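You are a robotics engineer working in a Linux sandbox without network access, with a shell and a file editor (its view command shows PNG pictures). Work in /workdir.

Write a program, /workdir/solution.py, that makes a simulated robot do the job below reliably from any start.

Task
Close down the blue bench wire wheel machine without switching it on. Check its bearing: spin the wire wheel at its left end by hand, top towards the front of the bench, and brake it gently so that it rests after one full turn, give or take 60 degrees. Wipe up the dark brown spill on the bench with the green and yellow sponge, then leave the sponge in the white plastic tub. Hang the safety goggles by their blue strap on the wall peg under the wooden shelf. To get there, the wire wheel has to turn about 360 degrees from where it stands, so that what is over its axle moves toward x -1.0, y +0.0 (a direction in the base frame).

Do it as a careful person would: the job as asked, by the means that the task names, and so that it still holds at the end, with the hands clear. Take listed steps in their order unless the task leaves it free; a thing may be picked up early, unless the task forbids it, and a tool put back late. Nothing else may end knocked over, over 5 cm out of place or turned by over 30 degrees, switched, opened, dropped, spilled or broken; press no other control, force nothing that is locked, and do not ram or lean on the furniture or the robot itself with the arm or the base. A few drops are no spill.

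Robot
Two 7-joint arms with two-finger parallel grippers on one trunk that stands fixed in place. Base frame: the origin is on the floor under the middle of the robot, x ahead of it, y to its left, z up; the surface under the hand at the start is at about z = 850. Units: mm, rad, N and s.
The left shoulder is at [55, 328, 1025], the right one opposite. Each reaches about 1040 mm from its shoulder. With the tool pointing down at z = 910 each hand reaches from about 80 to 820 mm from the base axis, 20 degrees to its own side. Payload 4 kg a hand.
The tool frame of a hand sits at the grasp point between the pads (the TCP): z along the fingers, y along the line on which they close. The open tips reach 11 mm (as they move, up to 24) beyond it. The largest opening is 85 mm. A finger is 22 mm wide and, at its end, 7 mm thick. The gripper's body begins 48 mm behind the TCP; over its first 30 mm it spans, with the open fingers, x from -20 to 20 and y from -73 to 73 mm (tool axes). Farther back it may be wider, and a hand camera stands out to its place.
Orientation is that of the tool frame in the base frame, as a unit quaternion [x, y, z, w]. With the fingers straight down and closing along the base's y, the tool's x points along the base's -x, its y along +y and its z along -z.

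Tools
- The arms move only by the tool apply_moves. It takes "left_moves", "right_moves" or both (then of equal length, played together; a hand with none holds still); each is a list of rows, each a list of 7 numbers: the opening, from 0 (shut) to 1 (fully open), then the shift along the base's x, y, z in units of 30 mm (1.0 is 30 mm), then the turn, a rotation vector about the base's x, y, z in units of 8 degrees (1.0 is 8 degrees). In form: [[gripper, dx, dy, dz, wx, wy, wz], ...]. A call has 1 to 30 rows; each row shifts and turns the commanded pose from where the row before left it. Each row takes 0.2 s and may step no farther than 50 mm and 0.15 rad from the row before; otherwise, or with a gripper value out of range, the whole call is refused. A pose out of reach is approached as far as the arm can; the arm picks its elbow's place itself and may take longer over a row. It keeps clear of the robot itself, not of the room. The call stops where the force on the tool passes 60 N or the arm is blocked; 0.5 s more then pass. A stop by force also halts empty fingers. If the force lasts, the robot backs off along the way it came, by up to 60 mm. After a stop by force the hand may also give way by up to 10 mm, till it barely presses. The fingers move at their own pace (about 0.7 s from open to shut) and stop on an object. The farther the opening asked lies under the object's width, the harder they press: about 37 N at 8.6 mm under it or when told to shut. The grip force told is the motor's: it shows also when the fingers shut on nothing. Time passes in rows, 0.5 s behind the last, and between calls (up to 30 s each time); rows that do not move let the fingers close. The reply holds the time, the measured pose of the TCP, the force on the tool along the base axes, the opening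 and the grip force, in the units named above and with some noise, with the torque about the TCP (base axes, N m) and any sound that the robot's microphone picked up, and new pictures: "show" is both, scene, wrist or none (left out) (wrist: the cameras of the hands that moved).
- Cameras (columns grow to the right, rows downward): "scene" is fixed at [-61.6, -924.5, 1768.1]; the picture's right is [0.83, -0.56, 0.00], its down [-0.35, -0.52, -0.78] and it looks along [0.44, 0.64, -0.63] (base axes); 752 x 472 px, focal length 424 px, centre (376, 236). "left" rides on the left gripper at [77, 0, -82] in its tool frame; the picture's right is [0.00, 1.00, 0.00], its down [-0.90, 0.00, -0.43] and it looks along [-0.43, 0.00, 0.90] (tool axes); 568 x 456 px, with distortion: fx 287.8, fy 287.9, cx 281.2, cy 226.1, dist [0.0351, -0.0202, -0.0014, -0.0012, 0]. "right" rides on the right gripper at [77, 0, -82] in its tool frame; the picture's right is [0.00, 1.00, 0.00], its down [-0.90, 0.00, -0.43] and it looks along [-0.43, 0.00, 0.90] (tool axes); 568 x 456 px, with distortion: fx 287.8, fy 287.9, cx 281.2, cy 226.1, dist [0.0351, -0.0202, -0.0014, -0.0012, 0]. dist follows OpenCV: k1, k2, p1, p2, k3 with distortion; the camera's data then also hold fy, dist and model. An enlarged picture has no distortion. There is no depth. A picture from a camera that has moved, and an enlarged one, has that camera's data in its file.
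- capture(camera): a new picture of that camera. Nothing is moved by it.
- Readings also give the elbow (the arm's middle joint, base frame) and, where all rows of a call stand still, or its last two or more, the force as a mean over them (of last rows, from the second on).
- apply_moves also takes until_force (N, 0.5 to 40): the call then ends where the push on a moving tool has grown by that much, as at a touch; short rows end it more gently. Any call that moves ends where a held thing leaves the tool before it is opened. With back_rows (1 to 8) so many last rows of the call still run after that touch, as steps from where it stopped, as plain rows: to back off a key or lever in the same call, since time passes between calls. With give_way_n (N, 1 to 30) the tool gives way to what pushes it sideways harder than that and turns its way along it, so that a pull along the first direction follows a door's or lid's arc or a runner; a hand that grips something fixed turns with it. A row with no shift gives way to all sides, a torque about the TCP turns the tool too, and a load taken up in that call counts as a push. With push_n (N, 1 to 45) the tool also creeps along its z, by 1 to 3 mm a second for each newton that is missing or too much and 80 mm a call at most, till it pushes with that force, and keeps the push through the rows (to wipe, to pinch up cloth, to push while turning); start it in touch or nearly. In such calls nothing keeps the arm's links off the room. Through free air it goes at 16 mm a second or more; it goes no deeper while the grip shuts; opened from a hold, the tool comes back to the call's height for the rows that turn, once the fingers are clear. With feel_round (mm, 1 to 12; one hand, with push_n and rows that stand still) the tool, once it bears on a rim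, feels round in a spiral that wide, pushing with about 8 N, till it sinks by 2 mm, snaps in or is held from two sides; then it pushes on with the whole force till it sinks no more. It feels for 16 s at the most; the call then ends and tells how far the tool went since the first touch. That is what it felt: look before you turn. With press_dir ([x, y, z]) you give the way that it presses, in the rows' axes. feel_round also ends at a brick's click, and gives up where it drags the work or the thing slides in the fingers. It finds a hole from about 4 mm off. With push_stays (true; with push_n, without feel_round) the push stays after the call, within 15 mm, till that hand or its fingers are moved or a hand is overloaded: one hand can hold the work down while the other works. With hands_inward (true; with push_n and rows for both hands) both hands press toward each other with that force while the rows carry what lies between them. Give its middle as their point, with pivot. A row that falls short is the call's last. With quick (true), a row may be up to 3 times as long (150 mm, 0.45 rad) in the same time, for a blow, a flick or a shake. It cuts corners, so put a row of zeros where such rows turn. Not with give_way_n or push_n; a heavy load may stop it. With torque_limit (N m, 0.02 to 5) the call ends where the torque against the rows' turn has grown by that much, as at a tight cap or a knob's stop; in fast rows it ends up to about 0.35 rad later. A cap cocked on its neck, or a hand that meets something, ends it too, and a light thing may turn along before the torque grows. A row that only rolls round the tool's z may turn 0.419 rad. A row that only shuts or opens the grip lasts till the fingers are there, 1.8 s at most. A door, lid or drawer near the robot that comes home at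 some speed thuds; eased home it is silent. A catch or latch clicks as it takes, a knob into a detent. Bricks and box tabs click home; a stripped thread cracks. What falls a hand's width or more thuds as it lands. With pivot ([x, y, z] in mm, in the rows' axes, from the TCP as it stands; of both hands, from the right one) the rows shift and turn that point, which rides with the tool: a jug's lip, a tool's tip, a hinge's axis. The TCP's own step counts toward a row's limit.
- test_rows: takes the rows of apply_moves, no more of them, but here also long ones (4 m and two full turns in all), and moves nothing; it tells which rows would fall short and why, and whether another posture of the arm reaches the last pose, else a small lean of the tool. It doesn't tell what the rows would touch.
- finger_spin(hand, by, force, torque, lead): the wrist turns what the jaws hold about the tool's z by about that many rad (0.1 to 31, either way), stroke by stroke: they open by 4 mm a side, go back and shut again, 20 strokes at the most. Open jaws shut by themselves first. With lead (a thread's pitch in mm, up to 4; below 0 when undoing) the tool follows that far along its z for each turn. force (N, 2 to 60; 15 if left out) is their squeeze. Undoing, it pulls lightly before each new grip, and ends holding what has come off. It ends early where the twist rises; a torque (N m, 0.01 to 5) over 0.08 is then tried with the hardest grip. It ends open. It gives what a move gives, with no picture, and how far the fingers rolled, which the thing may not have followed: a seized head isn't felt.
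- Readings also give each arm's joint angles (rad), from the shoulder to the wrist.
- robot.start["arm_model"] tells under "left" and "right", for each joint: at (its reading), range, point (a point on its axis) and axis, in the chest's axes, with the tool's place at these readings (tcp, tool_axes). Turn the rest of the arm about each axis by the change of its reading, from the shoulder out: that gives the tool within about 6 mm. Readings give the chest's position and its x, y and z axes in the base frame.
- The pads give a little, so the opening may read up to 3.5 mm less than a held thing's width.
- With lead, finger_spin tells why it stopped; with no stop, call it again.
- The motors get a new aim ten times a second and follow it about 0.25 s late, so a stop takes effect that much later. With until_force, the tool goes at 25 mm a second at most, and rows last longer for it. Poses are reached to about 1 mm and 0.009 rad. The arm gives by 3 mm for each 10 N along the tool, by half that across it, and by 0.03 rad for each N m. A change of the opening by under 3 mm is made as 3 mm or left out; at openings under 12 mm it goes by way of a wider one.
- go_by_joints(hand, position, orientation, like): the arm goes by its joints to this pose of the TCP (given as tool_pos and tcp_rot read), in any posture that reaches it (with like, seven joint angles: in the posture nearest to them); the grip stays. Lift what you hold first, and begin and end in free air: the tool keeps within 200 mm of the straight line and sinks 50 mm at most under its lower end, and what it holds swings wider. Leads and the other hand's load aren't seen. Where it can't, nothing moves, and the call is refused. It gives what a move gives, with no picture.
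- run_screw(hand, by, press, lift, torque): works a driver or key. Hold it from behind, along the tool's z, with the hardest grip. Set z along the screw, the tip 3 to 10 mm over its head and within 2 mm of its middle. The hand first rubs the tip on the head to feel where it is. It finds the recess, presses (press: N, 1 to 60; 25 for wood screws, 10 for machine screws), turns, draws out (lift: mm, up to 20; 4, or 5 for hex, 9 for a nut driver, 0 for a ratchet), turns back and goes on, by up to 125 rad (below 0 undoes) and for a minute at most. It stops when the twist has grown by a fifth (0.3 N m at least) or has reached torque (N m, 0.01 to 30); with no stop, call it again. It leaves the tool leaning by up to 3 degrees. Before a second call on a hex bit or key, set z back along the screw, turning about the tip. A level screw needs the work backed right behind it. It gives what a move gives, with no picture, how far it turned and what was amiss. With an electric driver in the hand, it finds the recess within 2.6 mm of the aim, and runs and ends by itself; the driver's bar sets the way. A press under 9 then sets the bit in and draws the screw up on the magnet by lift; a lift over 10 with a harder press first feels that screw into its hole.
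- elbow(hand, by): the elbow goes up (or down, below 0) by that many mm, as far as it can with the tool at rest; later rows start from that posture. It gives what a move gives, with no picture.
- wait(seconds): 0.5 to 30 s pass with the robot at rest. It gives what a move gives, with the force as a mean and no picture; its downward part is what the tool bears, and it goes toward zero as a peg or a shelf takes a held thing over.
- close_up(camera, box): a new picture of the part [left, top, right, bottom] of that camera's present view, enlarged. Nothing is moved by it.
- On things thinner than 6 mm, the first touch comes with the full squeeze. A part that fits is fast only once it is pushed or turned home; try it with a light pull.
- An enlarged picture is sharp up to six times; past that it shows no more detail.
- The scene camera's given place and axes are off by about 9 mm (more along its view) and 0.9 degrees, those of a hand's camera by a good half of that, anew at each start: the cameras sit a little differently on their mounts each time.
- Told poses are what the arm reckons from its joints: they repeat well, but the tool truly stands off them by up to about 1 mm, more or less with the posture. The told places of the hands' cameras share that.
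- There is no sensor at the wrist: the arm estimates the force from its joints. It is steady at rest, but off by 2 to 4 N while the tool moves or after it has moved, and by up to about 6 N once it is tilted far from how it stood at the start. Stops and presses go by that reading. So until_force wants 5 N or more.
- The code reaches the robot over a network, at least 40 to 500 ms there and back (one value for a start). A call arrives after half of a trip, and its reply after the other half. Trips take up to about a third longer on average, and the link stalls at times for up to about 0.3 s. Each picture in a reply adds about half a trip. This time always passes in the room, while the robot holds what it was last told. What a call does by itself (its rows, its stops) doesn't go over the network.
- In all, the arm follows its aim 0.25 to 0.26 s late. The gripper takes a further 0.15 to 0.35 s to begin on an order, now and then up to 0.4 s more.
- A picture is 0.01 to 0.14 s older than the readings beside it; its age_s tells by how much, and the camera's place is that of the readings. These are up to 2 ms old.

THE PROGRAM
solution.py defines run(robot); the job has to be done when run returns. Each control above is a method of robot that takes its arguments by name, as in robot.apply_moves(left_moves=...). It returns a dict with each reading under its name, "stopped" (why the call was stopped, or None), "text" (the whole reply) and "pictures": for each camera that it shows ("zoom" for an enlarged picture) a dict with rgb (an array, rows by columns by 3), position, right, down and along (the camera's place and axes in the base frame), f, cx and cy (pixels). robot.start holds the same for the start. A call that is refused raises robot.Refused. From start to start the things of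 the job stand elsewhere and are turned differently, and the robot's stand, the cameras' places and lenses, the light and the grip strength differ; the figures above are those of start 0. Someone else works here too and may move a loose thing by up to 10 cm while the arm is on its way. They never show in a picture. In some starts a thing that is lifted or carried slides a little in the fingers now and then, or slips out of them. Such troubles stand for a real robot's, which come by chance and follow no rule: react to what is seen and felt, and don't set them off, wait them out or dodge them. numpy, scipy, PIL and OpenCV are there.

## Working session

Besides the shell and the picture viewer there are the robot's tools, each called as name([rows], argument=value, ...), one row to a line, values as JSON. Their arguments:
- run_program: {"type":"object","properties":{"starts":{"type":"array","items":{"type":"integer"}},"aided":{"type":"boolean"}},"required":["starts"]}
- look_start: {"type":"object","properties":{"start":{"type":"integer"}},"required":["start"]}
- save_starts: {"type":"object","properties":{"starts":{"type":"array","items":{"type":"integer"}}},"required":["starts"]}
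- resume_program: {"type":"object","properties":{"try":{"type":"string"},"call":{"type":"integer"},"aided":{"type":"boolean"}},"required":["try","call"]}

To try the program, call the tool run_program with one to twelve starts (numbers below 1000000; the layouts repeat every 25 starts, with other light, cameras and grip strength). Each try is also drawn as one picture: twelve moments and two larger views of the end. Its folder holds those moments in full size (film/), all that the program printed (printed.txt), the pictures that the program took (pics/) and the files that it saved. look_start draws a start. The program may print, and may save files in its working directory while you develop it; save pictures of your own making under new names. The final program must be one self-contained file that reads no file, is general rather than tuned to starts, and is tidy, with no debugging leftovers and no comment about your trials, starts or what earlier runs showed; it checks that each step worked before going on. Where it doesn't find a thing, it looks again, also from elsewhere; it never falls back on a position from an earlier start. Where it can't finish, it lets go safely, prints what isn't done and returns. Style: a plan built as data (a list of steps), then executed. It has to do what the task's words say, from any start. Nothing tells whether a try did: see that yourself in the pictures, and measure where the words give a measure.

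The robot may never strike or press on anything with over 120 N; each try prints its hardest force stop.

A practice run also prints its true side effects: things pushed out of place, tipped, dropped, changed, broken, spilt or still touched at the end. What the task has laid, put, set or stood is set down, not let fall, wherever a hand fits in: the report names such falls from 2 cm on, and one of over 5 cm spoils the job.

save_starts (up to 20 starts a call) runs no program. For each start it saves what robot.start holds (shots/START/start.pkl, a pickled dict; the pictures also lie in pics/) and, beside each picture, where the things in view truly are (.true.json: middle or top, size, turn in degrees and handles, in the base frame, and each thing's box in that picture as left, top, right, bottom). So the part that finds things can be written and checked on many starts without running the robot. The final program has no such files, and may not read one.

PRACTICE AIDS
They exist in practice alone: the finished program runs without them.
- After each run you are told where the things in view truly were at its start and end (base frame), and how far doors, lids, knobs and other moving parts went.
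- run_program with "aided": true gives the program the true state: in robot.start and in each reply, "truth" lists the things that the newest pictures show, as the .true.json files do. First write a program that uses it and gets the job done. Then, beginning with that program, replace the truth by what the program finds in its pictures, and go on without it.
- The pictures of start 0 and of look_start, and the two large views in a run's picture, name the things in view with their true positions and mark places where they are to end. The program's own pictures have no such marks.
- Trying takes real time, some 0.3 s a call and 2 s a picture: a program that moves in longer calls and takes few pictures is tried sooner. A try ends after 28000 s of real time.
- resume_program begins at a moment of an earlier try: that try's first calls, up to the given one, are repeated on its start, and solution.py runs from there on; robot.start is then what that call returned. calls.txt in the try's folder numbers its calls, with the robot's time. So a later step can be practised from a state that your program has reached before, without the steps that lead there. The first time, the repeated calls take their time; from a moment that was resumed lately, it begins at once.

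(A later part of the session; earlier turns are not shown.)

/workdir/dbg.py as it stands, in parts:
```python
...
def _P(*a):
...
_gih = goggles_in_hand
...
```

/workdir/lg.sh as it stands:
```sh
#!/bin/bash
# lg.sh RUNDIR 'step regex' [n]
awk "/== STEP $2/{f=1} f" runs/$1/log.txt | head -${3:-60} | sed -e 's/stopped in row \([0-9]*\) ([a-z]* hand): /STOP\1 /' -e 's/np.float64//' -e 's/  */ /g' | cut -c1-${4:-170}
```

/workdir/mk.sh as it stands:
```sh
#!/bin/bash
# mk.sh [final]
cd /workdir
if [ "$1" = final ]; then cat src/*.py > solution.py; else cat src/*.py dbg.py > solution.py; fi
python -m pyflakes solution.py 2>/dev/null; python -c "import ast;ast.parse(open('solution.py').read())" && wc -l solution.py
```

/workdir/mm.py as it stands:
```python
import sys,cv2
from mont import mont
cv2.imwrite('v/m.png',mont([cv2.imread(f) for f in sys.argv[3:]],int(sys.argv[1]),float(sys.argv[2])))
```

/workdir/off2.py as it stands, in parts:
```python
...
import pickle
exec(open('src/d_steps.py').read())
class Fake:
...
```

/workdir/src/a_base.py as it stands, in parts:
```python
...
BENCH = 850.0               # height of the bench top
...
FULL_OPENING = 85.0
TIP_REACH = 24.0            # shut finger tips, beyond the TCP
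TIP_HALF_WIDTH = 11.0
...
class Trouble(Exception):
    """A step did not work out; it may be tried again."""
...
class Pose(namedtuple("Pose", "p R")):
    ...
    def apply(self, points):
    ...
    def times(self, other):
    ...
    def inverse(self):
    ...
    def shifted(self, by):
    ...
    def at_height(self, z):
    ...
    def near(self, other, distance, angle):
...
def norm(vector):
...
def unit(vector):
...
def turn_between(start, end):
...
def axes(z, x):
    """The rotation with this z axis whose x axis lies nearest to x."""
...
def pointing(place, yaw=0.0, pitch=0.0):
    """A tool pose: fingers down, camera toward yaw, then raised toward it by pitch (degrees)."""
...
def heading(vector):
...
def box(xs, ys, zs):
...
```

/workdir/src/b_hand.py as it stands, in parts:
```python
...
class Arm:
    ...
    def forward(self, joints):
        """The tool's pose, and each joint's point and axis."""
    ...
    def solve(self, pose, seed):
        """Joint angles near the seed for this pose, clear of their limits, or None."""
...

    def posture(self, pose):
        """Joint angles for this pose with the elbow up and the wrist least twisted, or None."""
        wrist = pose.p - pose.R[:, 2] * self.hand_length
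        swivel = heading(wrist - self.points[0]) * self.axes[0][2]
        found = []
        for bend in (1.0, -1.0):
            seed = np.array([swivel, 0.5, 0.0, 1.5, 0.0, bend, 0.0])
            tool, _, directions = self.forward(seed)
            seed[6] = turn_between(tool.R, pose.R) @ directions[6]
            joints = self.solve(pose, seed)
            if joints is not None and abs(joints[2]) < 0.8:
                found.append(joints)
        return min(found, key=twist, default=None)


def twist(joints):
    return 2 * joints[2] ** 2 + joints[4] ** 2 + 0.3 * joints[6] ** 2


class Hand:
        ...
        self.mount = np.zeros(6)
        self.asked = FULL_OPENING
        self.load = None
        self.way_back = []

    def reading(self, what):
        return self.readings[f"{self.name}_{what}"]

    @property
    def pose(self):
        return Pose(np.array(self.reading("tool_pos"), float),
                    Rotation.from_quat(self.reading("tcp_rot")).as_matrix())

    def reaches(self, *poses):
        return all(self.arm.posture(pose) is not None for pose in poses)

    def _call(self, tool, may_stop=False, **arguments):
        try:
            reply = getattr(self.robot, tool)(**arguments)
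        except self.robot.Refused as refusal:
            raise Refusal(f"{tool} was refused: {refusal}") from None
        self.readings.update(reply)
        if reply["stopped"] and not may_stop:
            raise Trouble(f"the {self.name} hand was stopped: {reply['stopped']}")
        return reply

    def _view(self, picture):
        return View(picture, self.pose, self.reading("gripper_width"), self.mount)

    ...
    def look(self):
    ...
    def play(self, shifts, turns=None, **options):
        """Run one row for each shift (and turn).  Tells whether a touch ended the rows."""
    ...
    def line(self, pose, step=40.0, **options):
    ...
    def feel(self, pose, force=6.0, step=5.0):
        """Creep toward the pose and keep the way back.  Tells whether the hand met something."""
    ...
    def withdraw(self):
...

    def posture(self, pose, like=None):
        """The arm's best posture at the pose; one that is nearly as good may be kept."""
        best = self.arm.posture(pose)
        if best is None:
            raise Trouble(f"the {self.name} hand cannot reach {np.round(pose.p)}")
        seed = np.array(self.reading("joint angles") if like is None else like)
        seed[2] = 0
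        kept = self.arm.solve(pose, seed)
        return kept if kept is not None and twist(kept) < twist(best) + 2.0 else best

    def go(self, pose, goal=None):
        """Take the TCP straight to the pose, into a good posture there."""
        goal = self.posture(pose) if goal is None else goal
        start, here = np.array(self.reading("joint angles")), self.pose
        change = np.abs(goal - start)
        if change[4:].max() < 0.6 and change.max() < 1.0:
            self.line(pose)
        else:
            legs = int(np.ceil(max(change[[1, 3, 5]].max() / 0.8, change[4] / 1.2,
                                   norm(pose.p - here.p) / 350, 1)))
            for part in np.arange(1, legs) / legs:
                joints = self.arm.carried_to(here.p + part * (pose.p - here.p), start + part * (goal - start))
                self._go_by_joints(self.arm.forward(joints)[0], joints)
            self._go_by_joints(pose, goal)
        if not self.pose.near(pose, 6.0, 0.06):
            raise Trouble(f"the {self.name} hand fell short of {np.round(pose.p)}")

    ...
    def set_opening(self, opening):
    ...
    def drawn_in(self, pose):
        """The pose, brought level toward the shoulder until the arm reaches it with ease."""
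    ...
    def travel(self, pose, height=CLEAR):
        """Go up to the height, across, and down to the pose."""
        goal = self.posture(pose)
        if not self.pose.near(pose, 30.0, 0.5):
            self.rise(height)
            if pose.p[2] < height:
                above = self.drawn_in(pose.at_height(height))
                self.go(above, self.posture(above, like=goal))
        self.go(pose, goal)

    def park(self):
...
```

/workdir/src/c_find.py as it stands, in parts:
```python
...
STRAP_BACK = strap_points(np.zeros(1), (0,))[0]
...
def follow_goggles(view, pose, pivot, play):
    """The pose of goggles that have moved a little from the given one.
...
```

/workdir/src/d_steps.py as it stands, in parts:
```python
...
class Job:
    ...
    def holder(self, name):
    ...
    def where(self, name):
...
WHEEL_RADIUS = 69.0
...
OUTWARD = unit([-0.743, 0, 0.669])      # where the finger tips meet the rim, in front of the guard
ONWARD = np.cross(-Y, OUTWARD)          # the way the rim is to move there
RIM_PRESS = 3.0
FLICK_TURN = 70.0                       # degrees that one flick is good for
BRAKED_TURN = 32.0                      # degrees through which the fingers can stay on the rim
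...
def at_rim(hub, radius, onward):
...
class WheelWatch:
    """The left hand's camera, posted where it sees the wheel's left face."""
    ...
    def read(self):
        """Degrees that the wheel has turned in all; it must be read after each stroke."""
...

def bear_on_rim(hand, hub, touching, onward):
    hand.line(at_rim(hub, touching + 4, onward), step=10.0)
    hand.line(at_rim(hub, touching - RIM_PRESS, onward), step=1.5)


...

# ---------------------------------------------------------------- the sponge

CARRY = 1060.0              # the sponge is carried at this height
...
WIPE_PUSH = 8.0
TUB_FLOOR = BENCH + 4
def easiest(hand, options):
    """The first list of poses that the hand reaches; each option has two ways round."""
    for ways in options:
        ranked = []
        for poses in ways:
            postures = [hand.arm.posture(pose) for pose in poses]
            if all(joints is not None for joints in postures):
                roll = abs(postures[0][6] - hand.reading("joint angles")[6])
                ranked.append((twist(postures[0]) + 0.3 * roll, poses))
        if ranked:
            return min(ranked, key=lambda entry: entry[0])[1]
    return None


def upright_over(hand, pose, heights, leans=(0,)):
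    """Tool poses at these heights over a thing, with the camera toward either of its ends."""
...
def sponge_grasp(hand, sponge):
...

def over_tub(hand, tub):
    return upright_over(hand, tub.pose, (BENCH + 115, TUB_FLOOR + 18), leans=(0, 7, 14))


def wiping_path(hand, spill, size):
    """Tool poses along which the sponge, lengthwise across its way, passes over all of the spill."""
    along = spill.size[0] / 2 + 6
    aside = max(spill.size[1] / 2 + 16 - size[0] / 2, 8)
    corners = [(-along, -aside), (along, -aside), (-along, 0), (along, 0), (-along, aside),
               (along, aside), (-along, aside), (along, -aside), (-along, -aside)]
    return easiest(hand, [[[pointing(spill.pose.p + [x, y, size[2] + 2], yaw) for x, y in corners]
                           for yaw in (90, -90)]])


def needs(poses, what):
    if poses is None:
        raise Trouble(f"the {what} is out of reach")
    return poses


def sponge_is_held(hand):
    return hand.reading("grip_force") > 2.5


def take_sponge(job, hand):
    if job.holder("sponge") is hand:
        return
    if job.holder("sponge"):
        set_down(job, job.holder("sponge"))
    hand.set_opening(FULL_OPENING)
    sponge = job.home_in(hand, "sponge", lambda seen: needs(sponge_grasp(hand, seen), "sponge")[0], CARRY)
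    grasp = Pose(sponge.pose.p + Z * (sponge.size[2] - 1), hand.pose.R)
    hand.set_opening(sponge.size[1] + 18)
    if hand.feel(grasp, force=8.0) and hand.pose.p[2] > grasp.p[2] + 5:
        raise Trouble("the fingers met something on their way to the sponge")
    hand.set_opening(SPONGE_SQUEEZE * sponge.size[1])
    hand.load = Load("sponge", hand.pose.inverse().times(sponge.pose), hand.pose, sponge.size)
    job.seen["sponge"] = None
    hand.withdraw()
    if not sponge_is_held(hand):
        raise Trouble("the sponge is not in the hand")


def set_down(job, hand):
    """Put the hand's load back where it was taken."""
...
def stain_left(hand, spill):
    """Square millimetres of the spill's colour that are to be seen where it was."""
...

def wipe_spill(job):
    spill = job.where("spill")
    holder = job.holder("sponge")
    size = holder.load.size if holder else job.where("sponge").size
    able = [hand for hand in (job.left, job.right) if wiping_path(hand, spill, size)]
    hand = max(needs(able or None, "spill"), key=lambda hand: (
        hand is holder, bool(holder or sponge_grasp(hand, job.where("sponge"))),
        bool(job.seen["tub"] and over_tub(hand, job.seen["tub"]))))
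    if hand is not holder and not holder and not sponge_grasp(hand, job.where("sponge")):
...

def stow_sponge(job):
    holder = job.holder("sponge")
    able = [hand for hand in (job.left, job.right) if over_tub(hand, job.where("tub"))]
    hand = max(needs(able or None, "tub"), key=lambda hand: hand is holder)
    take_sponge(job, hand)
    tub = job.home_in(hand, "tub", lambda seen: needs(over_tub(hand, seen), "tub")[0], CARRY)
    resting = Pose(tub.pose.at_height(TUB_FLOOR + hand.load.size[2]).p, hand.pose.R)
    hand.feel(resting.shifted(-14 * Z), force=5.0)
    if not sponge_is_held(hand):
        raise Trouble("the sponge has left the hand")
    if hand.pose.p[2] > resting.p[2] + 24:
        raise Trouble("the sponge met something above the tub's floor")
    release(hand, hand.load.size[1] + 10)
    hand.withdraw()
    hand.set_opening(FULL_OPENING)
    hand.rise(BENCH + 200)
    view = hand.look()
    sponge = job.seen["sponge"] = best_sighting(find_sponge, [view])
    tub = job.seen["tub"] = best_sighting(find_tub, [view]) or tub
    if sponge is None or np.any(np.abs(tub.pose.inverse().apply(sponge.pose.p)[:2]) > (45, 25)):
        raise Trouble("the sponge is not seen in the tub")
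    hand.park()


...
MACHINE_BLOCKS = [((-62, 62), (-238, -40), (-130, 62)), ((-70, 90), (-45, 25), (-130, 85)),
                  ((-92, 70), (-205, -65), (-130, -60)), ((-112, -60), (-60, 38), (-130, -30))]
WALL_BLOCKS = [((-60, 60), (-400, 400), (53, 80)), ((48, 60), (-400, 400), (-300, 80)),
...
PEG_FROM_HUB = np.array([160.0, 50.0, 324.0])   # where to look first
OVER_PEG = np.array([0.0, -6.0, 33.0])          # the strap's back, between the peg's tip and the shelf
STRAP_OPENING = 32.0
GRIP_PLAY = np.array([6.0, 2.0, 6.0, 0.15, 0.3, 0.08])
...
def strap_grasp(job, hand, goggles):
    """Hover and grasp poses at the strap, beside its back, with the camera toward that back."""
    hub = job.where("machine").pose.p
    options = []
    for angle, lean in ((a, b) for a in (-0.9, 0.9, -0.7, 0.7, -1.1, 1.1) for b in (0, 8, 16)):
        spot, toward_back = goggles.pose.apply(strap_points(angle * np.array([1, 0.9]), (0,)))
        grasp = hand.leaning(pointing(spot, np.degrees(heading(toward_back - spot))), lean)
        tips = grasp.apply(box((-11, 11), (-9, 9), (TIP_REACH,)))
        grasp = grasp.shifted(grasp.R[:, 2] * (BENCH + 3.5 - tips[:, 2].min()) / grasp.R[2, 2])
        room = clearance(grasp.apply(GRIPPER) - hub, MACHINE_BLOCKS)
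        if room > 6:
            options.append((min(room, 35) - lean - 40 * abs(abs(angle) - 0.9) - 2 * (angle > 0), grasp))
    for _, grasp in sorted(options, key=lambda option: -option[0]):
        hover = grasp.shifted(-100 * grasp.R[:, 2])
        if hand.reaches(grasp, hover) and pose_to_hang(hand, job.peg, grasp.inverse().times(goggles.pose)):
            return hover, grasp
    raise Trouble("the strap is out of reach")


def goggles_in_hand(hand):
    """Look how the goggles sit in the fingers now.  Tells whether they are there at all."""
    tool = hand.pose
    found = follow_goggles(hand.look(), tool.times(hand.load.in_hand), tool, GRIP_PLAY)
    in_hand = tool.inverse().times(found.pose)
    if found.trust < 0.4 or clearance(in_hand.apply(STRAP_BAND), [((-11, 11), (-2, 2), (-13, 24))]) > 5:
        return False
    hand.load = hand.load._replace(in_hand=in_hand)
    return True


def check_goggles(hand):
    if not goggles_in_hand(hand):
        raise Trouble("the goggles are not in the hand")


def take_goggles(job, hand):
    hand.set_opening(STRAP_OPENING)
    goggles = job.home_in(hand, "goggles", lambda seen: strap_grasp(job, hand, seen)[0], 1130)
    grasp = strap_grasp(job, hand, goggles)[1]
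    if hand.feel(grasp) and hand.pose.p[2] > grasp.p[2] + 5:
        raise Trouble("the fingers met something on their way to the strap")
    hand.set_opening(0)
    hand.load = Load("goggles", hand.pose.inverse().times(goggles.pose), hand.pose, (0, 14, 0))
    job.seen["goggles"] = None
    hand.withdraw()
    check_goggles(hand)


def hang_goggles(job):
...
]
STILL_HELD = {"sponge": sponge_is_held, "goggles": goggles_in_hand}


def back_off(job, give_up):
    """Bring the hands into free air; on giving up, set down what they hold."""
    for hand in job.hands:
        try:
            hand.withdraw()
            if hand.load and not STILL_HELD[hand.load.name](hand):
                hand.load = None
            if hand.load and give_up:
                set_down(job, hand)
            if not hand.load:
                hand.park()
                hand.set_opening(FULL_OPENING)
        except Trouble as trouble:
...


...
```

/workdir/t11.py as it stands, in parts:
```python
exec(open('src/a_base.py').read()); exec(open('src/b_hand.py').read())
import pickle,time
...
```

View /workdir/runs/012_start0/film.png

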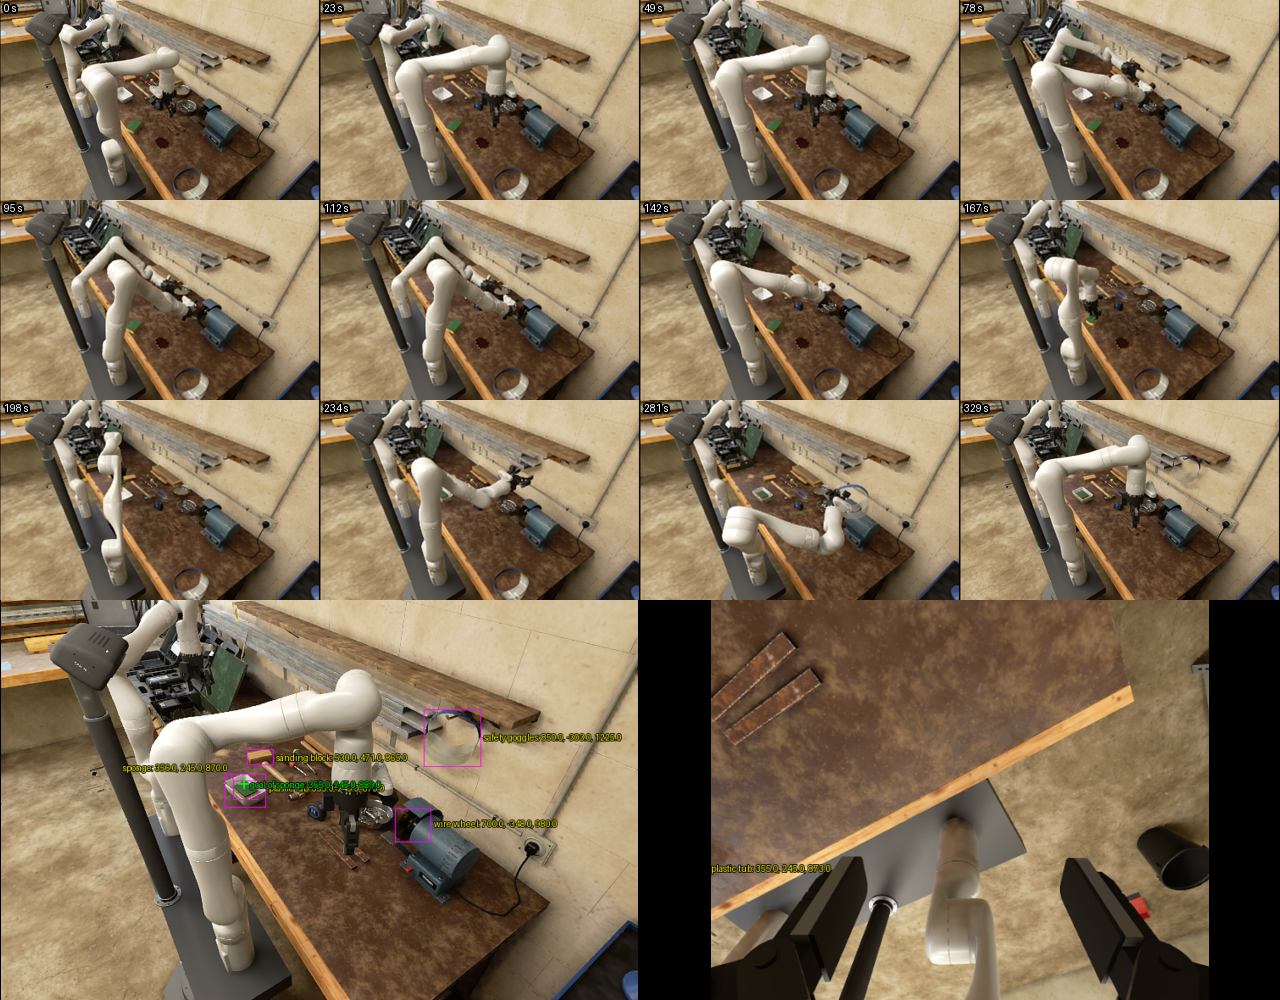

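```bash
cd /workdir && grep turn_of runs/012_start0/log.txt | sed 's/np.float64//' | cut -c19-45 | tr '\n' ' '; echo; ./lg.sh 012_start0 hang 70 150 | grep -v capture
```

```text
 (357.75, (10.0550033978144  (47.25, (8.621143379096614  (54.5, (8.178069138454589)  (54.5, (6.103032257081619)  (46.75, (5.370169578511502  (38.75, (8.160204246358786  (31.25, (8.169551794900903  (45.25, (7.948525980690535  (32.25, (6.453333965935027  (0.0, (8.738271169848415)) 
== STEP hang the goggles on the peg
 123 t221 go r [ 392.1 -458.3 1240.4] F [ 3.4 -2. 0.5] w 85.2 g 0.0 q [ 0.1 -0.4 0.2 1.7 0.3 1.2 -0.2] 
 124 t224 go r [ 474.3 -437.6 1251.1] F [ 3.9 -2.5 1.4] w 85.2 g 0.1 q [ 0.1 -0.4 0.2 2. 0.6 0.4 -0.4] 
 125 t227 go r [ 556.3 -416. 1261.3] F [ 5.1 -4. 1.3] w 85.2 g 0.1 q [-0.2 -0.2 0.1 2.2 0.8 -0.3 -0.6] 
 126 t230 go r [ 638.5 -395. 1271.8] F [ 6.9 -3.6 -0.6] w 85.2 g 0.0 q [-0.5 0.2 0. 2. 1.1 -1. -0.9] 
# find_peg None
 128 t234 go r [ 640.6 -328.9 1271.4] F [ 7.7 -4.7 1.5] w 85.2 g 0.0 q [-0.1 0.1 -0. 2.2 0.2 -0.9 -0.1] 
 129 t237 go r [ 642.5 -262.4 1272.2] F [ 7.7 -4.5 -0.7] w 85.2 g 0.0 q [ 0.3 0.1 -0. 2.1 -0.8 -0.8 0.7] 
# find_peg [ 862.9 -303.2 1303.6]
 131 t239 ap r [ 642.5 -262.8 1272.4] F [ 7.7 -4.3 -0.6] w 32.5 g 0.1 q [ 0.3 0.1 -0. 2.1 -0.8 -0.8 0.7] 
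 132 t242 go r [ 514.6 -370.4 1224.9] F [ 6.3 -2.3 1.4] w 32.5 g 0.0 q [-0.1 -0.3 -0. 2.2 -0.5 0. 1.1] 
 133 t245 go r [ 387.1 -479.2 1177.8] F [ 3.2 -1.3 0.8] w 32.5 g 0.0 q [-0.6 -0.4 0. 2. -0.2 0.8 1.4] 
 134 t248 go r [ 259.6 -587.3 1129.8] F [-0.8 0.9 0.2] w 32.5 g 0.1 q [-0.8 0. 0.1 1.6 -0. 1.6 1.8] 
 135 t251 go r [ 259.5 -586.2 1055.7] F [ 3.5 2.3 -0.7] w 32.5 g 0.0 q [-0. 0.6 0.5 1.6 0.5 1.7 1.1] 
 136 t257 go r [ 260.4 -587. 977.3] F [0.5 1.4 0.4] w 32.5 g 0.0 q [ 1.4 -1.2 1. 2. 1. 1.9 0.5] 
# best_sighting find_goggles [ 334.5 -630.1 850. ] yaw 7 trust 0.52 None
 138 t260 ap r [ 263.9 -582. 977.2] F [-1.4 -0.1 0.4] w 32.5 g 0.0 q [ 1.3 -1.1 1.1 2. 0.9 1.8 0.5] 
 139 t264 ap r [ 263.8 -581.6 877.7] F [0.1 0.6 1.4] w 32.5 g 0.1 q [ 1.3 -1.3 1.3 2.2 1.1 1.6 0.4] {'until_force': 6.0} 
 140 t266 ap r [ 263.7 -581.6 877.5] F [0.1 0.6 1.3] w 4.4 g 34.1 q [ 1.3 -1.3 1.3 2.2 1.1 1.6 0.4] 
 141 t267 ap r [ 263.8 -582. 978. ] F [0.7 2.2 0.3] w 4.4 g 33.8 q [ 1.3 -1.1 1.1 2. 0.9 1.8 0.5] 
# follow_goggles [ 334.3 -629.7 946.8] yaw 6 trust 0.54 None
# in hand True back [61.6 28.1 11.9] turned [3.5 6.9 1.1] moved [-0.4 1.2 -5.9]
 143 t273 ap r [ 263.6 -582.2 1279.2] F [-0.9 0.5 -0.7] w 4.4 g 33.2 q [ 1.5 -0.1 2.3 1. 0.1 2. 1.7] 
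 144 t276 go r [ 454.9 -551.5 1230.6] F [2.9 1.1 0.6] w 4.4 g 33.5 q [1.1 0.3 1.7 1.4 0. 1.3 1.1] 
REFUSED go_by_joints it found no way there; nothing moved {'position': array([ 496.4, -424.4, 1253.9]), 'like': array([ 1.3, -1.2, 1.2, 1.9, -0.1, 0.5
 145 t281 ap r [ 495.3 -422.5 1254.8] F [ 5.8 -4.4 -3.8] w 4.4 g 33.3 q [ 1.2 -0.5 1.9 1.9 -1.2 1.2 1.6] 
REFUSED go_by_joints it found no way there; nothing moved {'position': array([ 558.7, -332.7, 1297. ]), 'like': array([ 0.7, -0.3, 0.6, 2.2, -0.2, -0.
 146 t283 ap r [ 559.2 -333.6 1296.7] F [ 5.8 -5.7 -0.2] w 4.4 g 33.5 q [ 0.1 -0.3 0.2 2.2 -2.4 0.3 2.3] 
REFUSED go_by_joints it found no way there; nothing moved {'position': array([ 657.1, -249.5, 1302.9]), 'like': array([ 0.2, 0.2, -0. , 2.1, -0.2, -1.
 147 t290 ap r [ 657.3 -249.1 1302.9] F [ 5.7 -4.1 -1.5] w 4.4 g 33.6 q [-2. -1.1 -1.2 2.1 -2.8 1.1 1. ] 
# follow_goggles [ 701.3 -321.3 1268.8] yaw -94 trust 0.57 None
# in hand True back [60.8 29.1 12.2] turned [1.1 0.9 0.9] moved [-0.8 1. 0.3]
 149 t291 ap r [ 751.6 -249.4 1303.3] F [ 9. -3.3 0.9] w 4.4 g 33.3 q [-2.2 -1.1 -1.3 1.8 -2.8 1. 0.9] 
# follow_goggles [ 794.5 -322.1 1268.9] yaw -93 trust 0.57 None
# in hand True back [60.8 29.3 12.4] turned [-0.3 -0.4 0.1] moved [0. 0.1 0.2]
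 151 t293 ap r [ 756. -250.4 1303. ] F [ 6.7 -3.9 0.8] w 4.4 g 33.7 q [-2.2 -1.1 -1.3 1.8 -2.8 0.9 0.9] 
 152 t298 ap r [ 857.1 -249.7 1302.9] F [10. -5.1 1.2] w 4.4 g 33.2 q [-2.4 -1.2 -1.4 1.5 -2.9 0.8 0.9] {'until_force': 6.0} 
# follow_goggles [ 898. -322.6 1264.6] yaw -93 trust 0.58 None
# in hand True back [59. 30.4 16.7] turned [-3.2 -4.4 -0.1] moved [-1.8 1.1 4.3]
 154 t300 ap r [ 856.8 -248.9 1274.4] F [ 7.6 -3.2 1.5] w 4.4 g 33.5 q [-2.4 -1.2 -1.4 1.5 -3. 0.8 0.9] {'until_force': 5.0} STOP7 the force on the to
 155 t302 ap r [ 857. -250.4 1274.3] F [ 9.4 -3.5 0.1] w 22.0 g 0.3 q [-2.4 -1.2 -1.4 1.5 -2.9 0.8 0.9] 
 156 t303 ap r [ 710.5 -253.1 1241.1] F [ 8.2 -5.4 0.1] w 22.0 g 0.0 q [-2.1 -1.2 -1.3 2. -2.9 1.1 1. ] 
 157 t305 ap r [ 710.9 -253. 1241.4] F [ 7.8 -5. -0.5] w 85.2 g 0.0 q [-2.1 -1.2 -1.3 2. -2.9 1.1 1. ] 
 158 t310 go r [ 684.6 -280.6 1251.8] F [ 5.7 -4.2 0.1] w 85.2 g 0.0 q [-0.9 0.3 -0.8 1.8 -1.8 0.5 0.5] 
 159 t314 go r [ 666.4 -306.2 1261.8] F [ 4.4 -3.1 -0.6] w 85.2 g 0.0 q [-0.5 0. -0.6 1.9 -0.8 -0.1 0.2] 
 160 t318 go r [ 644.1 -332.3 1271.7] F [ 5.9 -3.3 -1. ] w 85.2 g 0.1 q [-0.4 0.1 -0.2 2.1 0.5 -0.6 -0.4] 
# follow_goggles [ 887.4 -289.6 1234.8] yaw -67 trust 0.99 None
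 162 t321 go r [ 560.7 -369. 1261.4] F [ 6.4 -4.2 2. ] w 85.2 g 0.1 q [-0.2 -0.2 -0.1 2.1 0.5 -0. -0.4] 
 163 t324 go r [ 476.8 -406.1 1250.9] F [ 5. -2.3 1.9] w 85.2 g 0.1 q [-0.2 -0.4 -0.1 1.9 0.2 0.6 -0.2] 
 164 t327 go r [ 393.8 -443.1 1240. ] F [ 3.3 -0.1 0.3] w 85.2 g 0.1 q [-0.3 -0.3 -0. 1.6 0.1 1.2 -0.1] 
 165 t329 go r [ 310. -480.3 1230.4] F [-0.7 0.9 0.4] w 85.2 g 0.1 q [-0.5 -0. 0.1 1.3 -0. 1.9 0. ] 
== END True turn 348.25 peg [ 862.9 -303.2 1303.6]
```

```bash
cd /workdir && python mm.py 3 1.0 $(ls runs/012_start0/pics/*_right.png | tail -6); ./lg.sh 012_start0 spin 34 130 | tail -20
```

```text
 33 close_up {'camera': 'left', 'box': [218, 77, 388, 249]}
# wheel_middle [ 699.6 -341.1 981.2]
# turn_of_pattern (357.75, (10.055003397814422))
 34 t86 ap r [ 634.1 -350.6 1050.8] F [ 3.3 -2.2 0.2] w 0.0 g 27.6 q [-0.1 0.2 0. 2. -0.4 0.1 0.4] 
 35 t88 ap r [ 637.5 -351.1 1049.6] F [ 2.3 -1.1 2.4] w 0.0 g 27.2 q [-0.1 0.2 -0. 2. -0.4 0.1 0.4] 
 36 t88 ap r [ 595.8 -351.2 999.9] F [ 3.7 -2.3 0.5] w 0.0 g 27.6 q [-0.4 0.2 -0.3 2.2 -0.4 -0.1 0.5] {'quick': True} 
 37 t89 ap r [ 584.6 -351.2 1009.4] F [ 1.8 -2.9 -0.5] w 0.0 g 27.1 q [-0.4 0.2 -0.4 2.2 -0.4 -0. 0.5] 
 38 t90 ap r [ 620.3 -351.1 1052.6] F [ 2.1 -1.5 0.1] w 0.0 g 27.3 q [-0.1 0.2 -0.1 2. -0.4 0.1 0.4] 
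 39 close_up {'camera': 'left', 'box': [218, 77, 388, 249]}
# wheel_middle [ 699.5 -341.1 981.4]
# turn_of_pattern (47.25, (8.621143379096614))
 40 t92 ap r [ 633.8 -352.2 1051.7] F [ 3.6 -2.7 -0.2] w 0.0 g 27.3 q [-0. 0.2 0. 2. -0.3 0.1 0.4] 
 41 t94 ap r [ 637.1 -351. 1049.7] F [-2.4 -1.9 5. ] w 0.0 g 26.9 q [-0.1 0.2 -0. 2. -0.3 0.1 0.4] 
 42 t94 ap r [ 592.1 -349.9 996. ] F [ 2.6 -1.9 -0.8] w 0.0 g 27.4 q [-0.4 0.2 -0.4 2.2 -0.4 -0.1 0.4] {'quick': True} 
 43 t95 ap r [ 581. -350.2 1005.5] F [ 3. -3. -0.3] w 0.0 g 27.0 q [-0.4 0.2 -0.4 2.2 -0.4 -0.1 0.4] 
 44 t96 ap r [ 621.1 -351.4 1052.5] F [ 3.5 -0.6 -3.1] w 0.0 g 27.9 q [-0.2 0.2 -0.1 2. -0.2 0.1 0.3] 
 45 close_up {'camera': 'left', 'box': [218, 77, 388, 249]}
# wheel_middle [ 699. -341.1 981.5]
# turn_of_pattern (54.5, (8.178069138454589))
 46 t98 ap r [ 633.2 -351. 1051.4] F [ 2.5 -2.9 -0.6] w 0.0 g 27.2 q [-0.2 0.2 -0.1 2. -0.2 0.1 0.3] 
```

View /workdir/v/m.png

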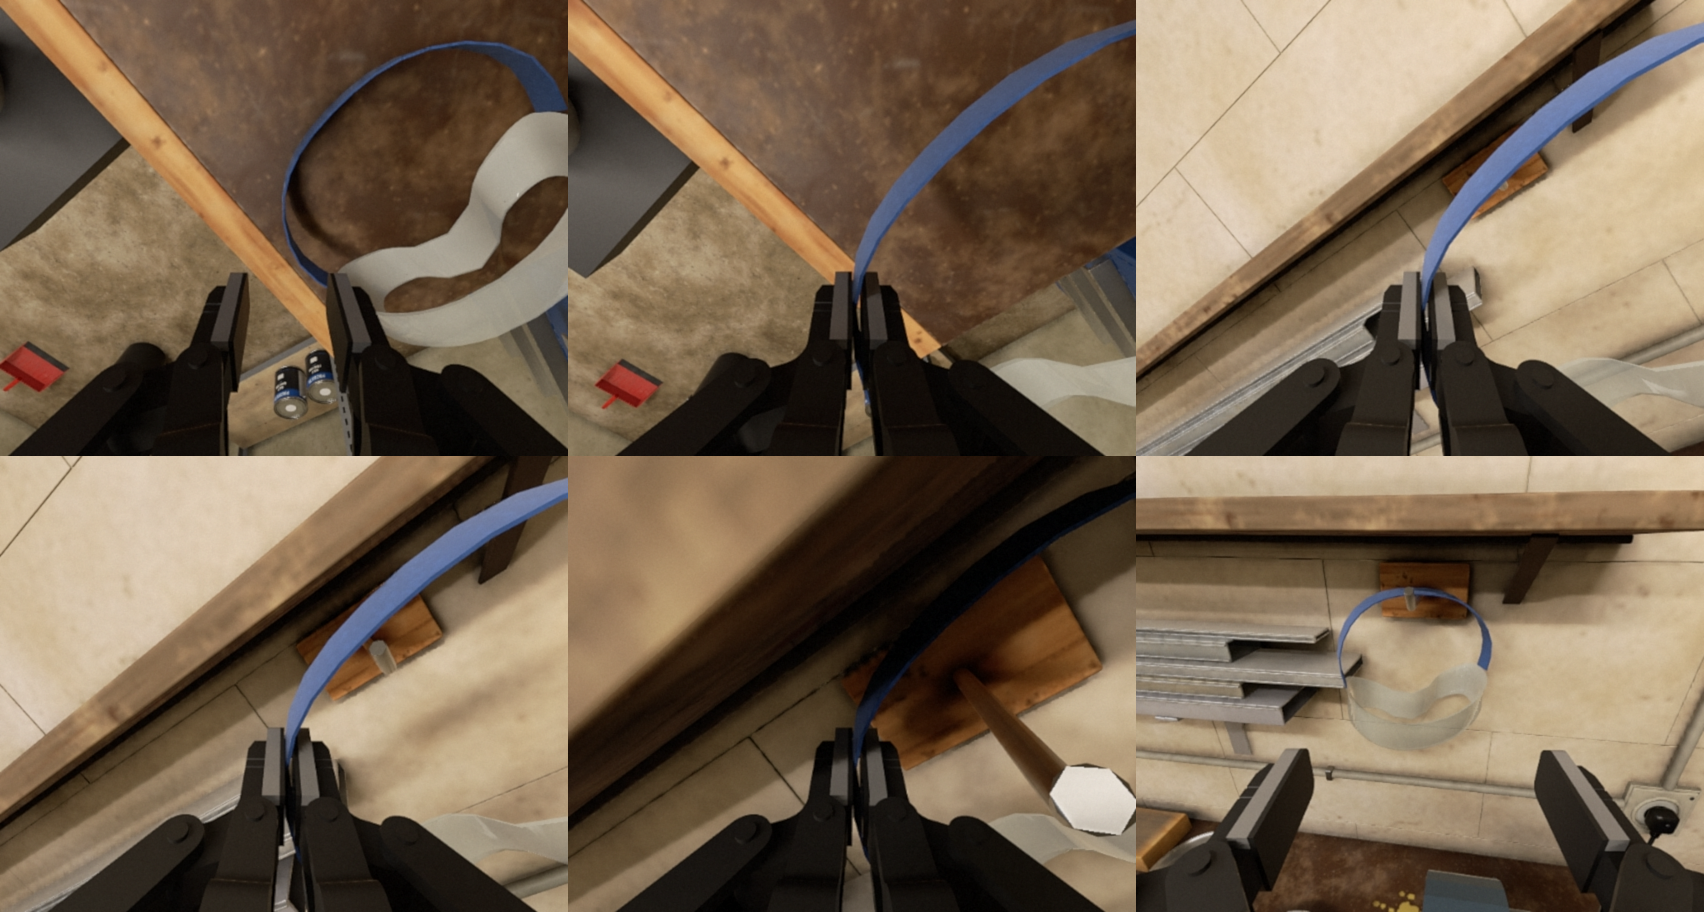

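```bash
cd /workdir && python - <<'E'
s=open('src/b_hand.py').read()
a=s.index("    def posture(self, pose):"); b=s.index("def twist")
s=s[:a]+'''    def posture(self, pose, like):
        """Joint angles for this pose with the elbow up, or None.

        Of the wrist's two ways, the one is taken that is less twisted and nearer to like.
        """
        wrist = pose.p - pose.R[:, 2] * self.hand_length
        swivel = heading(wrist - self.points[0]) * self.axes[0][2]
        for bend in (1.0, -1.0):
            seed = np.array([swivel, 0.5, 0.0, 1.5, 0.0, bend, 0.0])
            tool, _, directions = self.forward(seed)
            seed[6] = turn_between(tool.R, pose.R) @ directions[6]
            joints = self.solve(pose, seed)
            if joints is None or abs(joints[2]) > 0.6:
                continue
            flipped = joints * [1, 1, 0, 1, 1, -1, 1] - np.pi * np.sign(joints + 1e-9) * [0, 0, 0, 0, 1, 0, 1]
            ways = [way for way in (joints, self.solve(pose, flipped)) if way is not None]
            return min(ways, key=lambda way: twist(way) + 0.3 * norm((way - like)[4:]) ** 2)
        return None


'''+s[b:]
a=s.index("    def posture(self, pose, like=None)"); b=s.index("        start, here = np.array(self.reading")
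s=s[:a]+'''    def go(self, pose, like=None):
        """Take the TCP straight to the pose, into the arm's best posture there."""
        goal = self.posture(pose, like)
'''+s[b:]
s=s.replace('''    def reaches(self, *poses):
        return all(self.arm.posture(pose) is not None for pose in poses)
''','''    @property
    def joints(self):
        return np.array(self.reading("joint angles"), float)

    def reaches(self, *poses):
        return all(self.arm.posture(pose, self.joints) is not None for pose in poses)

    def posture(self, pose, like=None):
        joints = self.arm.posture(pose, self.joints if like is None else like)
        if joints is None:
            raise Trouble(f"the {self.name} hand cannot reach {np.round(pose.p)}")
        return joints
''')
s=s.replace('start, here = np.array(self.reading("joint angles")), self.pose','start, here = self.joints, self.pose')
s=s.replace('''                above = self.drawn_in(pose.at_height(height))
                self.go(above, self.posture(above, like=goal))
        self.go(pose, goal)
''','''                self.go(self.drawn_in(pose.at_height(height)), like=goal)
        self.go(pose, like=goal)
''')
open('src/b_hand.py','w').write(s)

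s=open('src/d_steps.py').read()
a=s.index("def bear_on_rim"); b=s.index("# ---------------------------------------------------------------- the sponge")
s=s[:a]+'''def bear_on_rim(hand, hub, onward):
    """Feel for the rim with the shut finger tips, and press on it lightly."""
    touching = WHEEL_RADIUS + TIP_REACH
    hand.line(at_rim(hub, touching + 12, onward), step=20.0)
    if not hand.feel(at_rim(hub, touching - 10, onward), step=2.0):
        raise Trouble("the fingers did not meet the wheel")
    if abs((hand.pose.p - hub) @ OUTWARD - touching) > 9:
        raise Trouble("the fingers met something that is not the wheel's rim")
    hand.play([-OUTWARD * RIM_PRESS / 2] * 2)


def flick(hand, hub, degrees):
    """One quick stroke along the rim, after which the wheel runs on by itself."""
    bear_on_rim(hand, hub, -8)
    hand.play([ONWARD * 70 * np.sqrt(np.clip((degrees - 36) / 36, 0.3, 1.15))], quick=True)
    hand.play([OUTWARD * 15])


def spin_and_brake(hand, hub, degrees):
    """Run the wheel up, stay on its rim and slow it to a stop."""
    bear_on_rim(hand, hub, TIP_HALF_WIDTH - 3)
    angles = np.radians(degrees) * np.cumsum([0, 0.2, 0.3, 0.22, 0.14, 0.08, 0.04, 0.02])
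    rim = np.outer(np.cos(angles), OUTWARD) + np.outer(np.sin(angles), ONWARD)
    hand.play(np.diff(rim * (WHEEL_RADIUS - RIM_PRESS), axis=0))
    hand.play([rim[-1] * 8] * 2)


def spin_wheel(job):
    """The bearing drags, so the wheel is spun in several strokes; the last one brakes it."""
    hand = job.right
    hand.set_opening(0)
    clear = at_rim(job.where("machine").pose.p, 150, 0)
    hand.travel(clear, height=1150)
    watch = WheelWatch(job)
    for _ in range(16):
        to_go = 360 - watch.read()
        if to_go < 15:
            break
        if to_go > BRAKED_TURN + 40:
            free = to_go - BRAKED_TURN
            flick(hand, watch.hub, free / np.ceil(free / FLICK_TURN - 0.15))
        else:
            spin_and_brake(hand, watch.hub, min(to_go, BRAKED_TURN))
        hand.withdraw()
    hand.line(clear)
    if abs(watch.read() - 360) > 45:
        raise Trouble(f"the wheel has turned by {job.wheel_turn:.0f} degrees")
    job.left.park()
    hand.park()
    hand.set_opening(FULL_OPENING)


'''+s[b:]
s=s.replace("RIM_PRESS = 3.0","RIM_PRESS = 3.5")
s=s.replace('''            postures = [hand.arm.posture(pose) for pose in poses]
            if all(joints is not None for joints in postures):
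                roll = abs(postures[0][6] - hand.reading("joint angles")[6])
                ranked.append((twist(postures[0]) + 0.3 * roll, poses))
''','''            if hand.reaches(*poses):
                joints = hand.posture(poses[0])
                ranked.append((twist(joints) + 0.3 * abs(joints[6] - hand.joints[6]), poses))
''')
a=s.index("def wiping_path"); b=s.index("def needs")
s=s[:a]+'''def wiping_corners(hand, spill, size):
    """Tool poses at the ends of two lanes in which the sponge, broadside on, covers the spill."""
    along = spill.size[0] / 2 + 6
    aside = max(spill.size[1] / 2 + 16 - size[0] / 2, 8)
    corners = spill.pose.p + box((-along, along), (-aside, aside), (size[2] + 2,))
    return easiest(hand, [[[pointing(corner, yaw) for corner in corners] for yaw in (90, -90)]])


'''+s[b:]
a=s.index("def wipe_spill"); b=s.index("def stow_sponge")
s=s[:a]+'''def rub(hand, corners):
    """Press the sponge on the bench and go to and fro in each lane."""
    hand.travel(corners[0].shifted(45 * Z), CARRY)
    if not hand.feel(corners[0].shifted(-14 * Z), force=5.0):
        raise Trouble("the sponge did not meet the bench")
    path = [corners[index].p for index in (0, 2, 0, 2, 0, 1, 3, 1, 3, 1) * 2 + (0,)]
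    shifts = []
    for stroke in np.diff(path, axis=0):
        count = int(np.ceil(norm(stroke) / 22))
        shifts += [stroke / count] * count
    hand.play(shifts, push_n=WIPE_PUSH)
    hand.withdraw()
    check_load(hand)


def wipe_spill(job):
    spill = job.where("spill")
    hand = job.holder("sponge")
    if hand is None:
        sponge, tub = job.where("sponge"), job.seen["tub"]
        able = [hand for hand in (job.left, job.right)
                if sponge_grasp(hand, sponge) and wiping_corners(hand, spill, sponge.size)]
        hand = max(needs(able, "sponge"), key=lambda hand: bool(tub and over_tub(hand, tub, leans=(0,))))
        take_sponge(job, hand)
    for _ in range(3):
        rub(hand, needs(wiping_corners(hand, spill, hand.load.size), "spill"))
        if stain_left(hand, spill) < 60:
            return
    set_down(job, hand)
    raise Trouble("some of the spill is still there")


'''+s[b:]
s=s.replace('''def over_tub(hand, tub):
    return upright_over(hand, tub.pose, (BENCH + 115, TUB_FLOOR + 18), leans=(0, 7, 14))
''','''def over_tub(hand, tub, leans=(0, 6, 12)):
    return upright_over(hand, tub.pose, (BENCH + 115, TUB_FLOOR + 18), leans)
''')
s=s.replace('''def needs(poses, what):
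    if poses is None:
        raise Trouble(f"the {what} is out of reach")
    return poses


def sponge_is_held(hand):
    return hand.reading("grip_force") > 2.5
''','''def needs(ways, what):
    if not ways:
        raise Trouble(f"the {what} is out of reach")
    return ways


def check_load(hand):
    if not hand.grips():
        raise Trouble(f"the {hand.load.name} left the hand")
''')
s=s.replace('''    if not sponge_is_held(hand):
        raise Trouble("the sponge is not in the hand")
''','''    check_load(hand)
''').replace('''    if not sponge_is_held(hand):
        raise Trouble("the sponge has left the hand")
''','''    check_load(hand)
''').replace('needs(able or None, "tub")','needs(able, "tub")')
a=s.index("def goggles_in_hand"); b=s.index("def take_goggles")
s=s[:a]+'''def look_at_grip(hand):
    """See how the goggles sit in the fingers now."""
    check_load(hand)
    tool, view = hand.pose, hand.look()
    found = follow_goggles(view, tool.times(hand.load.in_hand), tool, GRIP_PLAY)
    if found.trust < 0.35:
        raise Trouble("the strap is not seen in the fingers")
    hand.load = hand.load._replace(in_hand=tool.inverse().times(found.pose))


'''+s[b:]
s=s.replace("check_goggles(hand)","look_at_grip(hand)")
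s=s.replace('''    look_at_grip(hand)
    back = hand.pose.times(hand.load.in_hand).apply(STRAP_BACK) - job.peg
    if not (-38 < back[0] < 35 and abs(back[1]) < 35 and back[2] > 0):
        raise Trouble("the strap is not over the peg")
    hand.feel(hand.pose.shifted(-(back[2] + 2) * Z), force=5.0)
''','''    hand.feel(hand.pose.shifted(-(OVER_PEG[2] + 3) * Z), force=5.0, step=3.0)
    check_load(hand)
''')
s=s.replace('''    job.seen["goggles"] = None
    hand.withdraw()
''','''    job.seen["goggles"] = None
    off_machine = unit((goggles.pose.p - job.where("machine").pose.p + 130 * Y) * [1, 1, 0])
    hand.way_back = [hand.drawn_in(grasp.shifted(100 * Z + 30 * off_machine))]
    hand.withdraw()
''')
s=s.replace('''            options.append((min(room, 35) - lean - 40 * abs(abs(angle) - 0.9) - 2 * (angle > 0), grasp))
''','''            at_hand = grasp.near(hand.pose, 130.0, 0.3)
            options.append((min(room, 35) - lean - 40 * abs(abs(angle) - 0.9) - 2 * (angle > 0)
                            + 6 * at_hand, grasp))
''')
s=s.replace("((-92, 70), (-205, -65)","((-100, 70), (-205, -65)").replace("OVER_PEG = np.array([0.0, -6.0, 33.0]) ","OVER_PEG = np.array([-7.0, -6.0, 33.0])")
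s=s.replace('STILL_HELD = {"sponge": sponge_is_held, "goggles": goggles_in_hand}\n','')
s=s.replace("if hand.load and not STILL_HELD[hand.load.name](hand):","if not hand.grips():")
open('src/d_steps.py','w').write(s)

s=open('src/b_hand.py').read()
s=s.replace('''    def reaches(self''','''    def grips(self):
        return self.reading("grip_force") > 2.5 and self.reading("gripper_width") > 1.5

    def reaches(self''')
open('src/b_hand.py','w').write(s)
s=open('dbg.py').read()
a=s.index("_gih ="); b=s.index("_co =")
s=s[:a]+'''_gih = look_at_grip
def look_at_grip(hand):
    before = hand.load.in_hand; _gih(hand); a = hand.load.in_hand
    _P("# in hand back", a.apply(STRAP_BACK), "turned", np.degrees(turn_between(before.R, a.R)), "moved", a.apply(STRAP_BACK) - before.apply(STRAP_BACK))
'''+s[b:]
open('dbg.py','w').write(s)
E
./mk.sh
cat > sm.py <<'E'
"""summary of the logs of a run number"""
import sys,glob,re
for d in sorted(glob.glob(f'runs/{sys.argv[1]}_start*'),key=lambda d:int(d.split('start')[1])):
    L=open(d+'/log.txt').read().splitlines(); o=d.split('/')[1]
    tp=[re.findall(r'[\d.]+',l.replace('float64',''))[:2] for l in L if 'turn_of_pattern' in l]
    o+=' turns '+','.join(f"{(float(a)+90)%360-90:.0f}" for a,b in tp)+f" minclar {min([float(b) for a,b in tp] or [0]):.1f}"
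    o+=' stain '+','.join(l.split()[-1][:5] for l in L if 'stain_left' in l)
    o+=' follow '+','.join(re.findall(r'trust ([\d.]+)',l)[0] for l in L if 'follow_goggles' in l)
    o+=' find '+','.join((l.split()[2][5:7]+(re.findall(r'trust [01]?([\d.]+)',l) or ['-'])[0]) for l in L if 'best_sighting' in l)[:150]
    o+=f" refused {sum('REFUSED' in l for l in L)}"
    print(o)
    for l in L:
        if l.startswith('!!'): print('    ',l[l.index('] ')+2:][:230].replace('<run_path>.',''), re.findall(r"\('(\w+)'",l)[1:4])
E
```

```text
1420 solution.py
```

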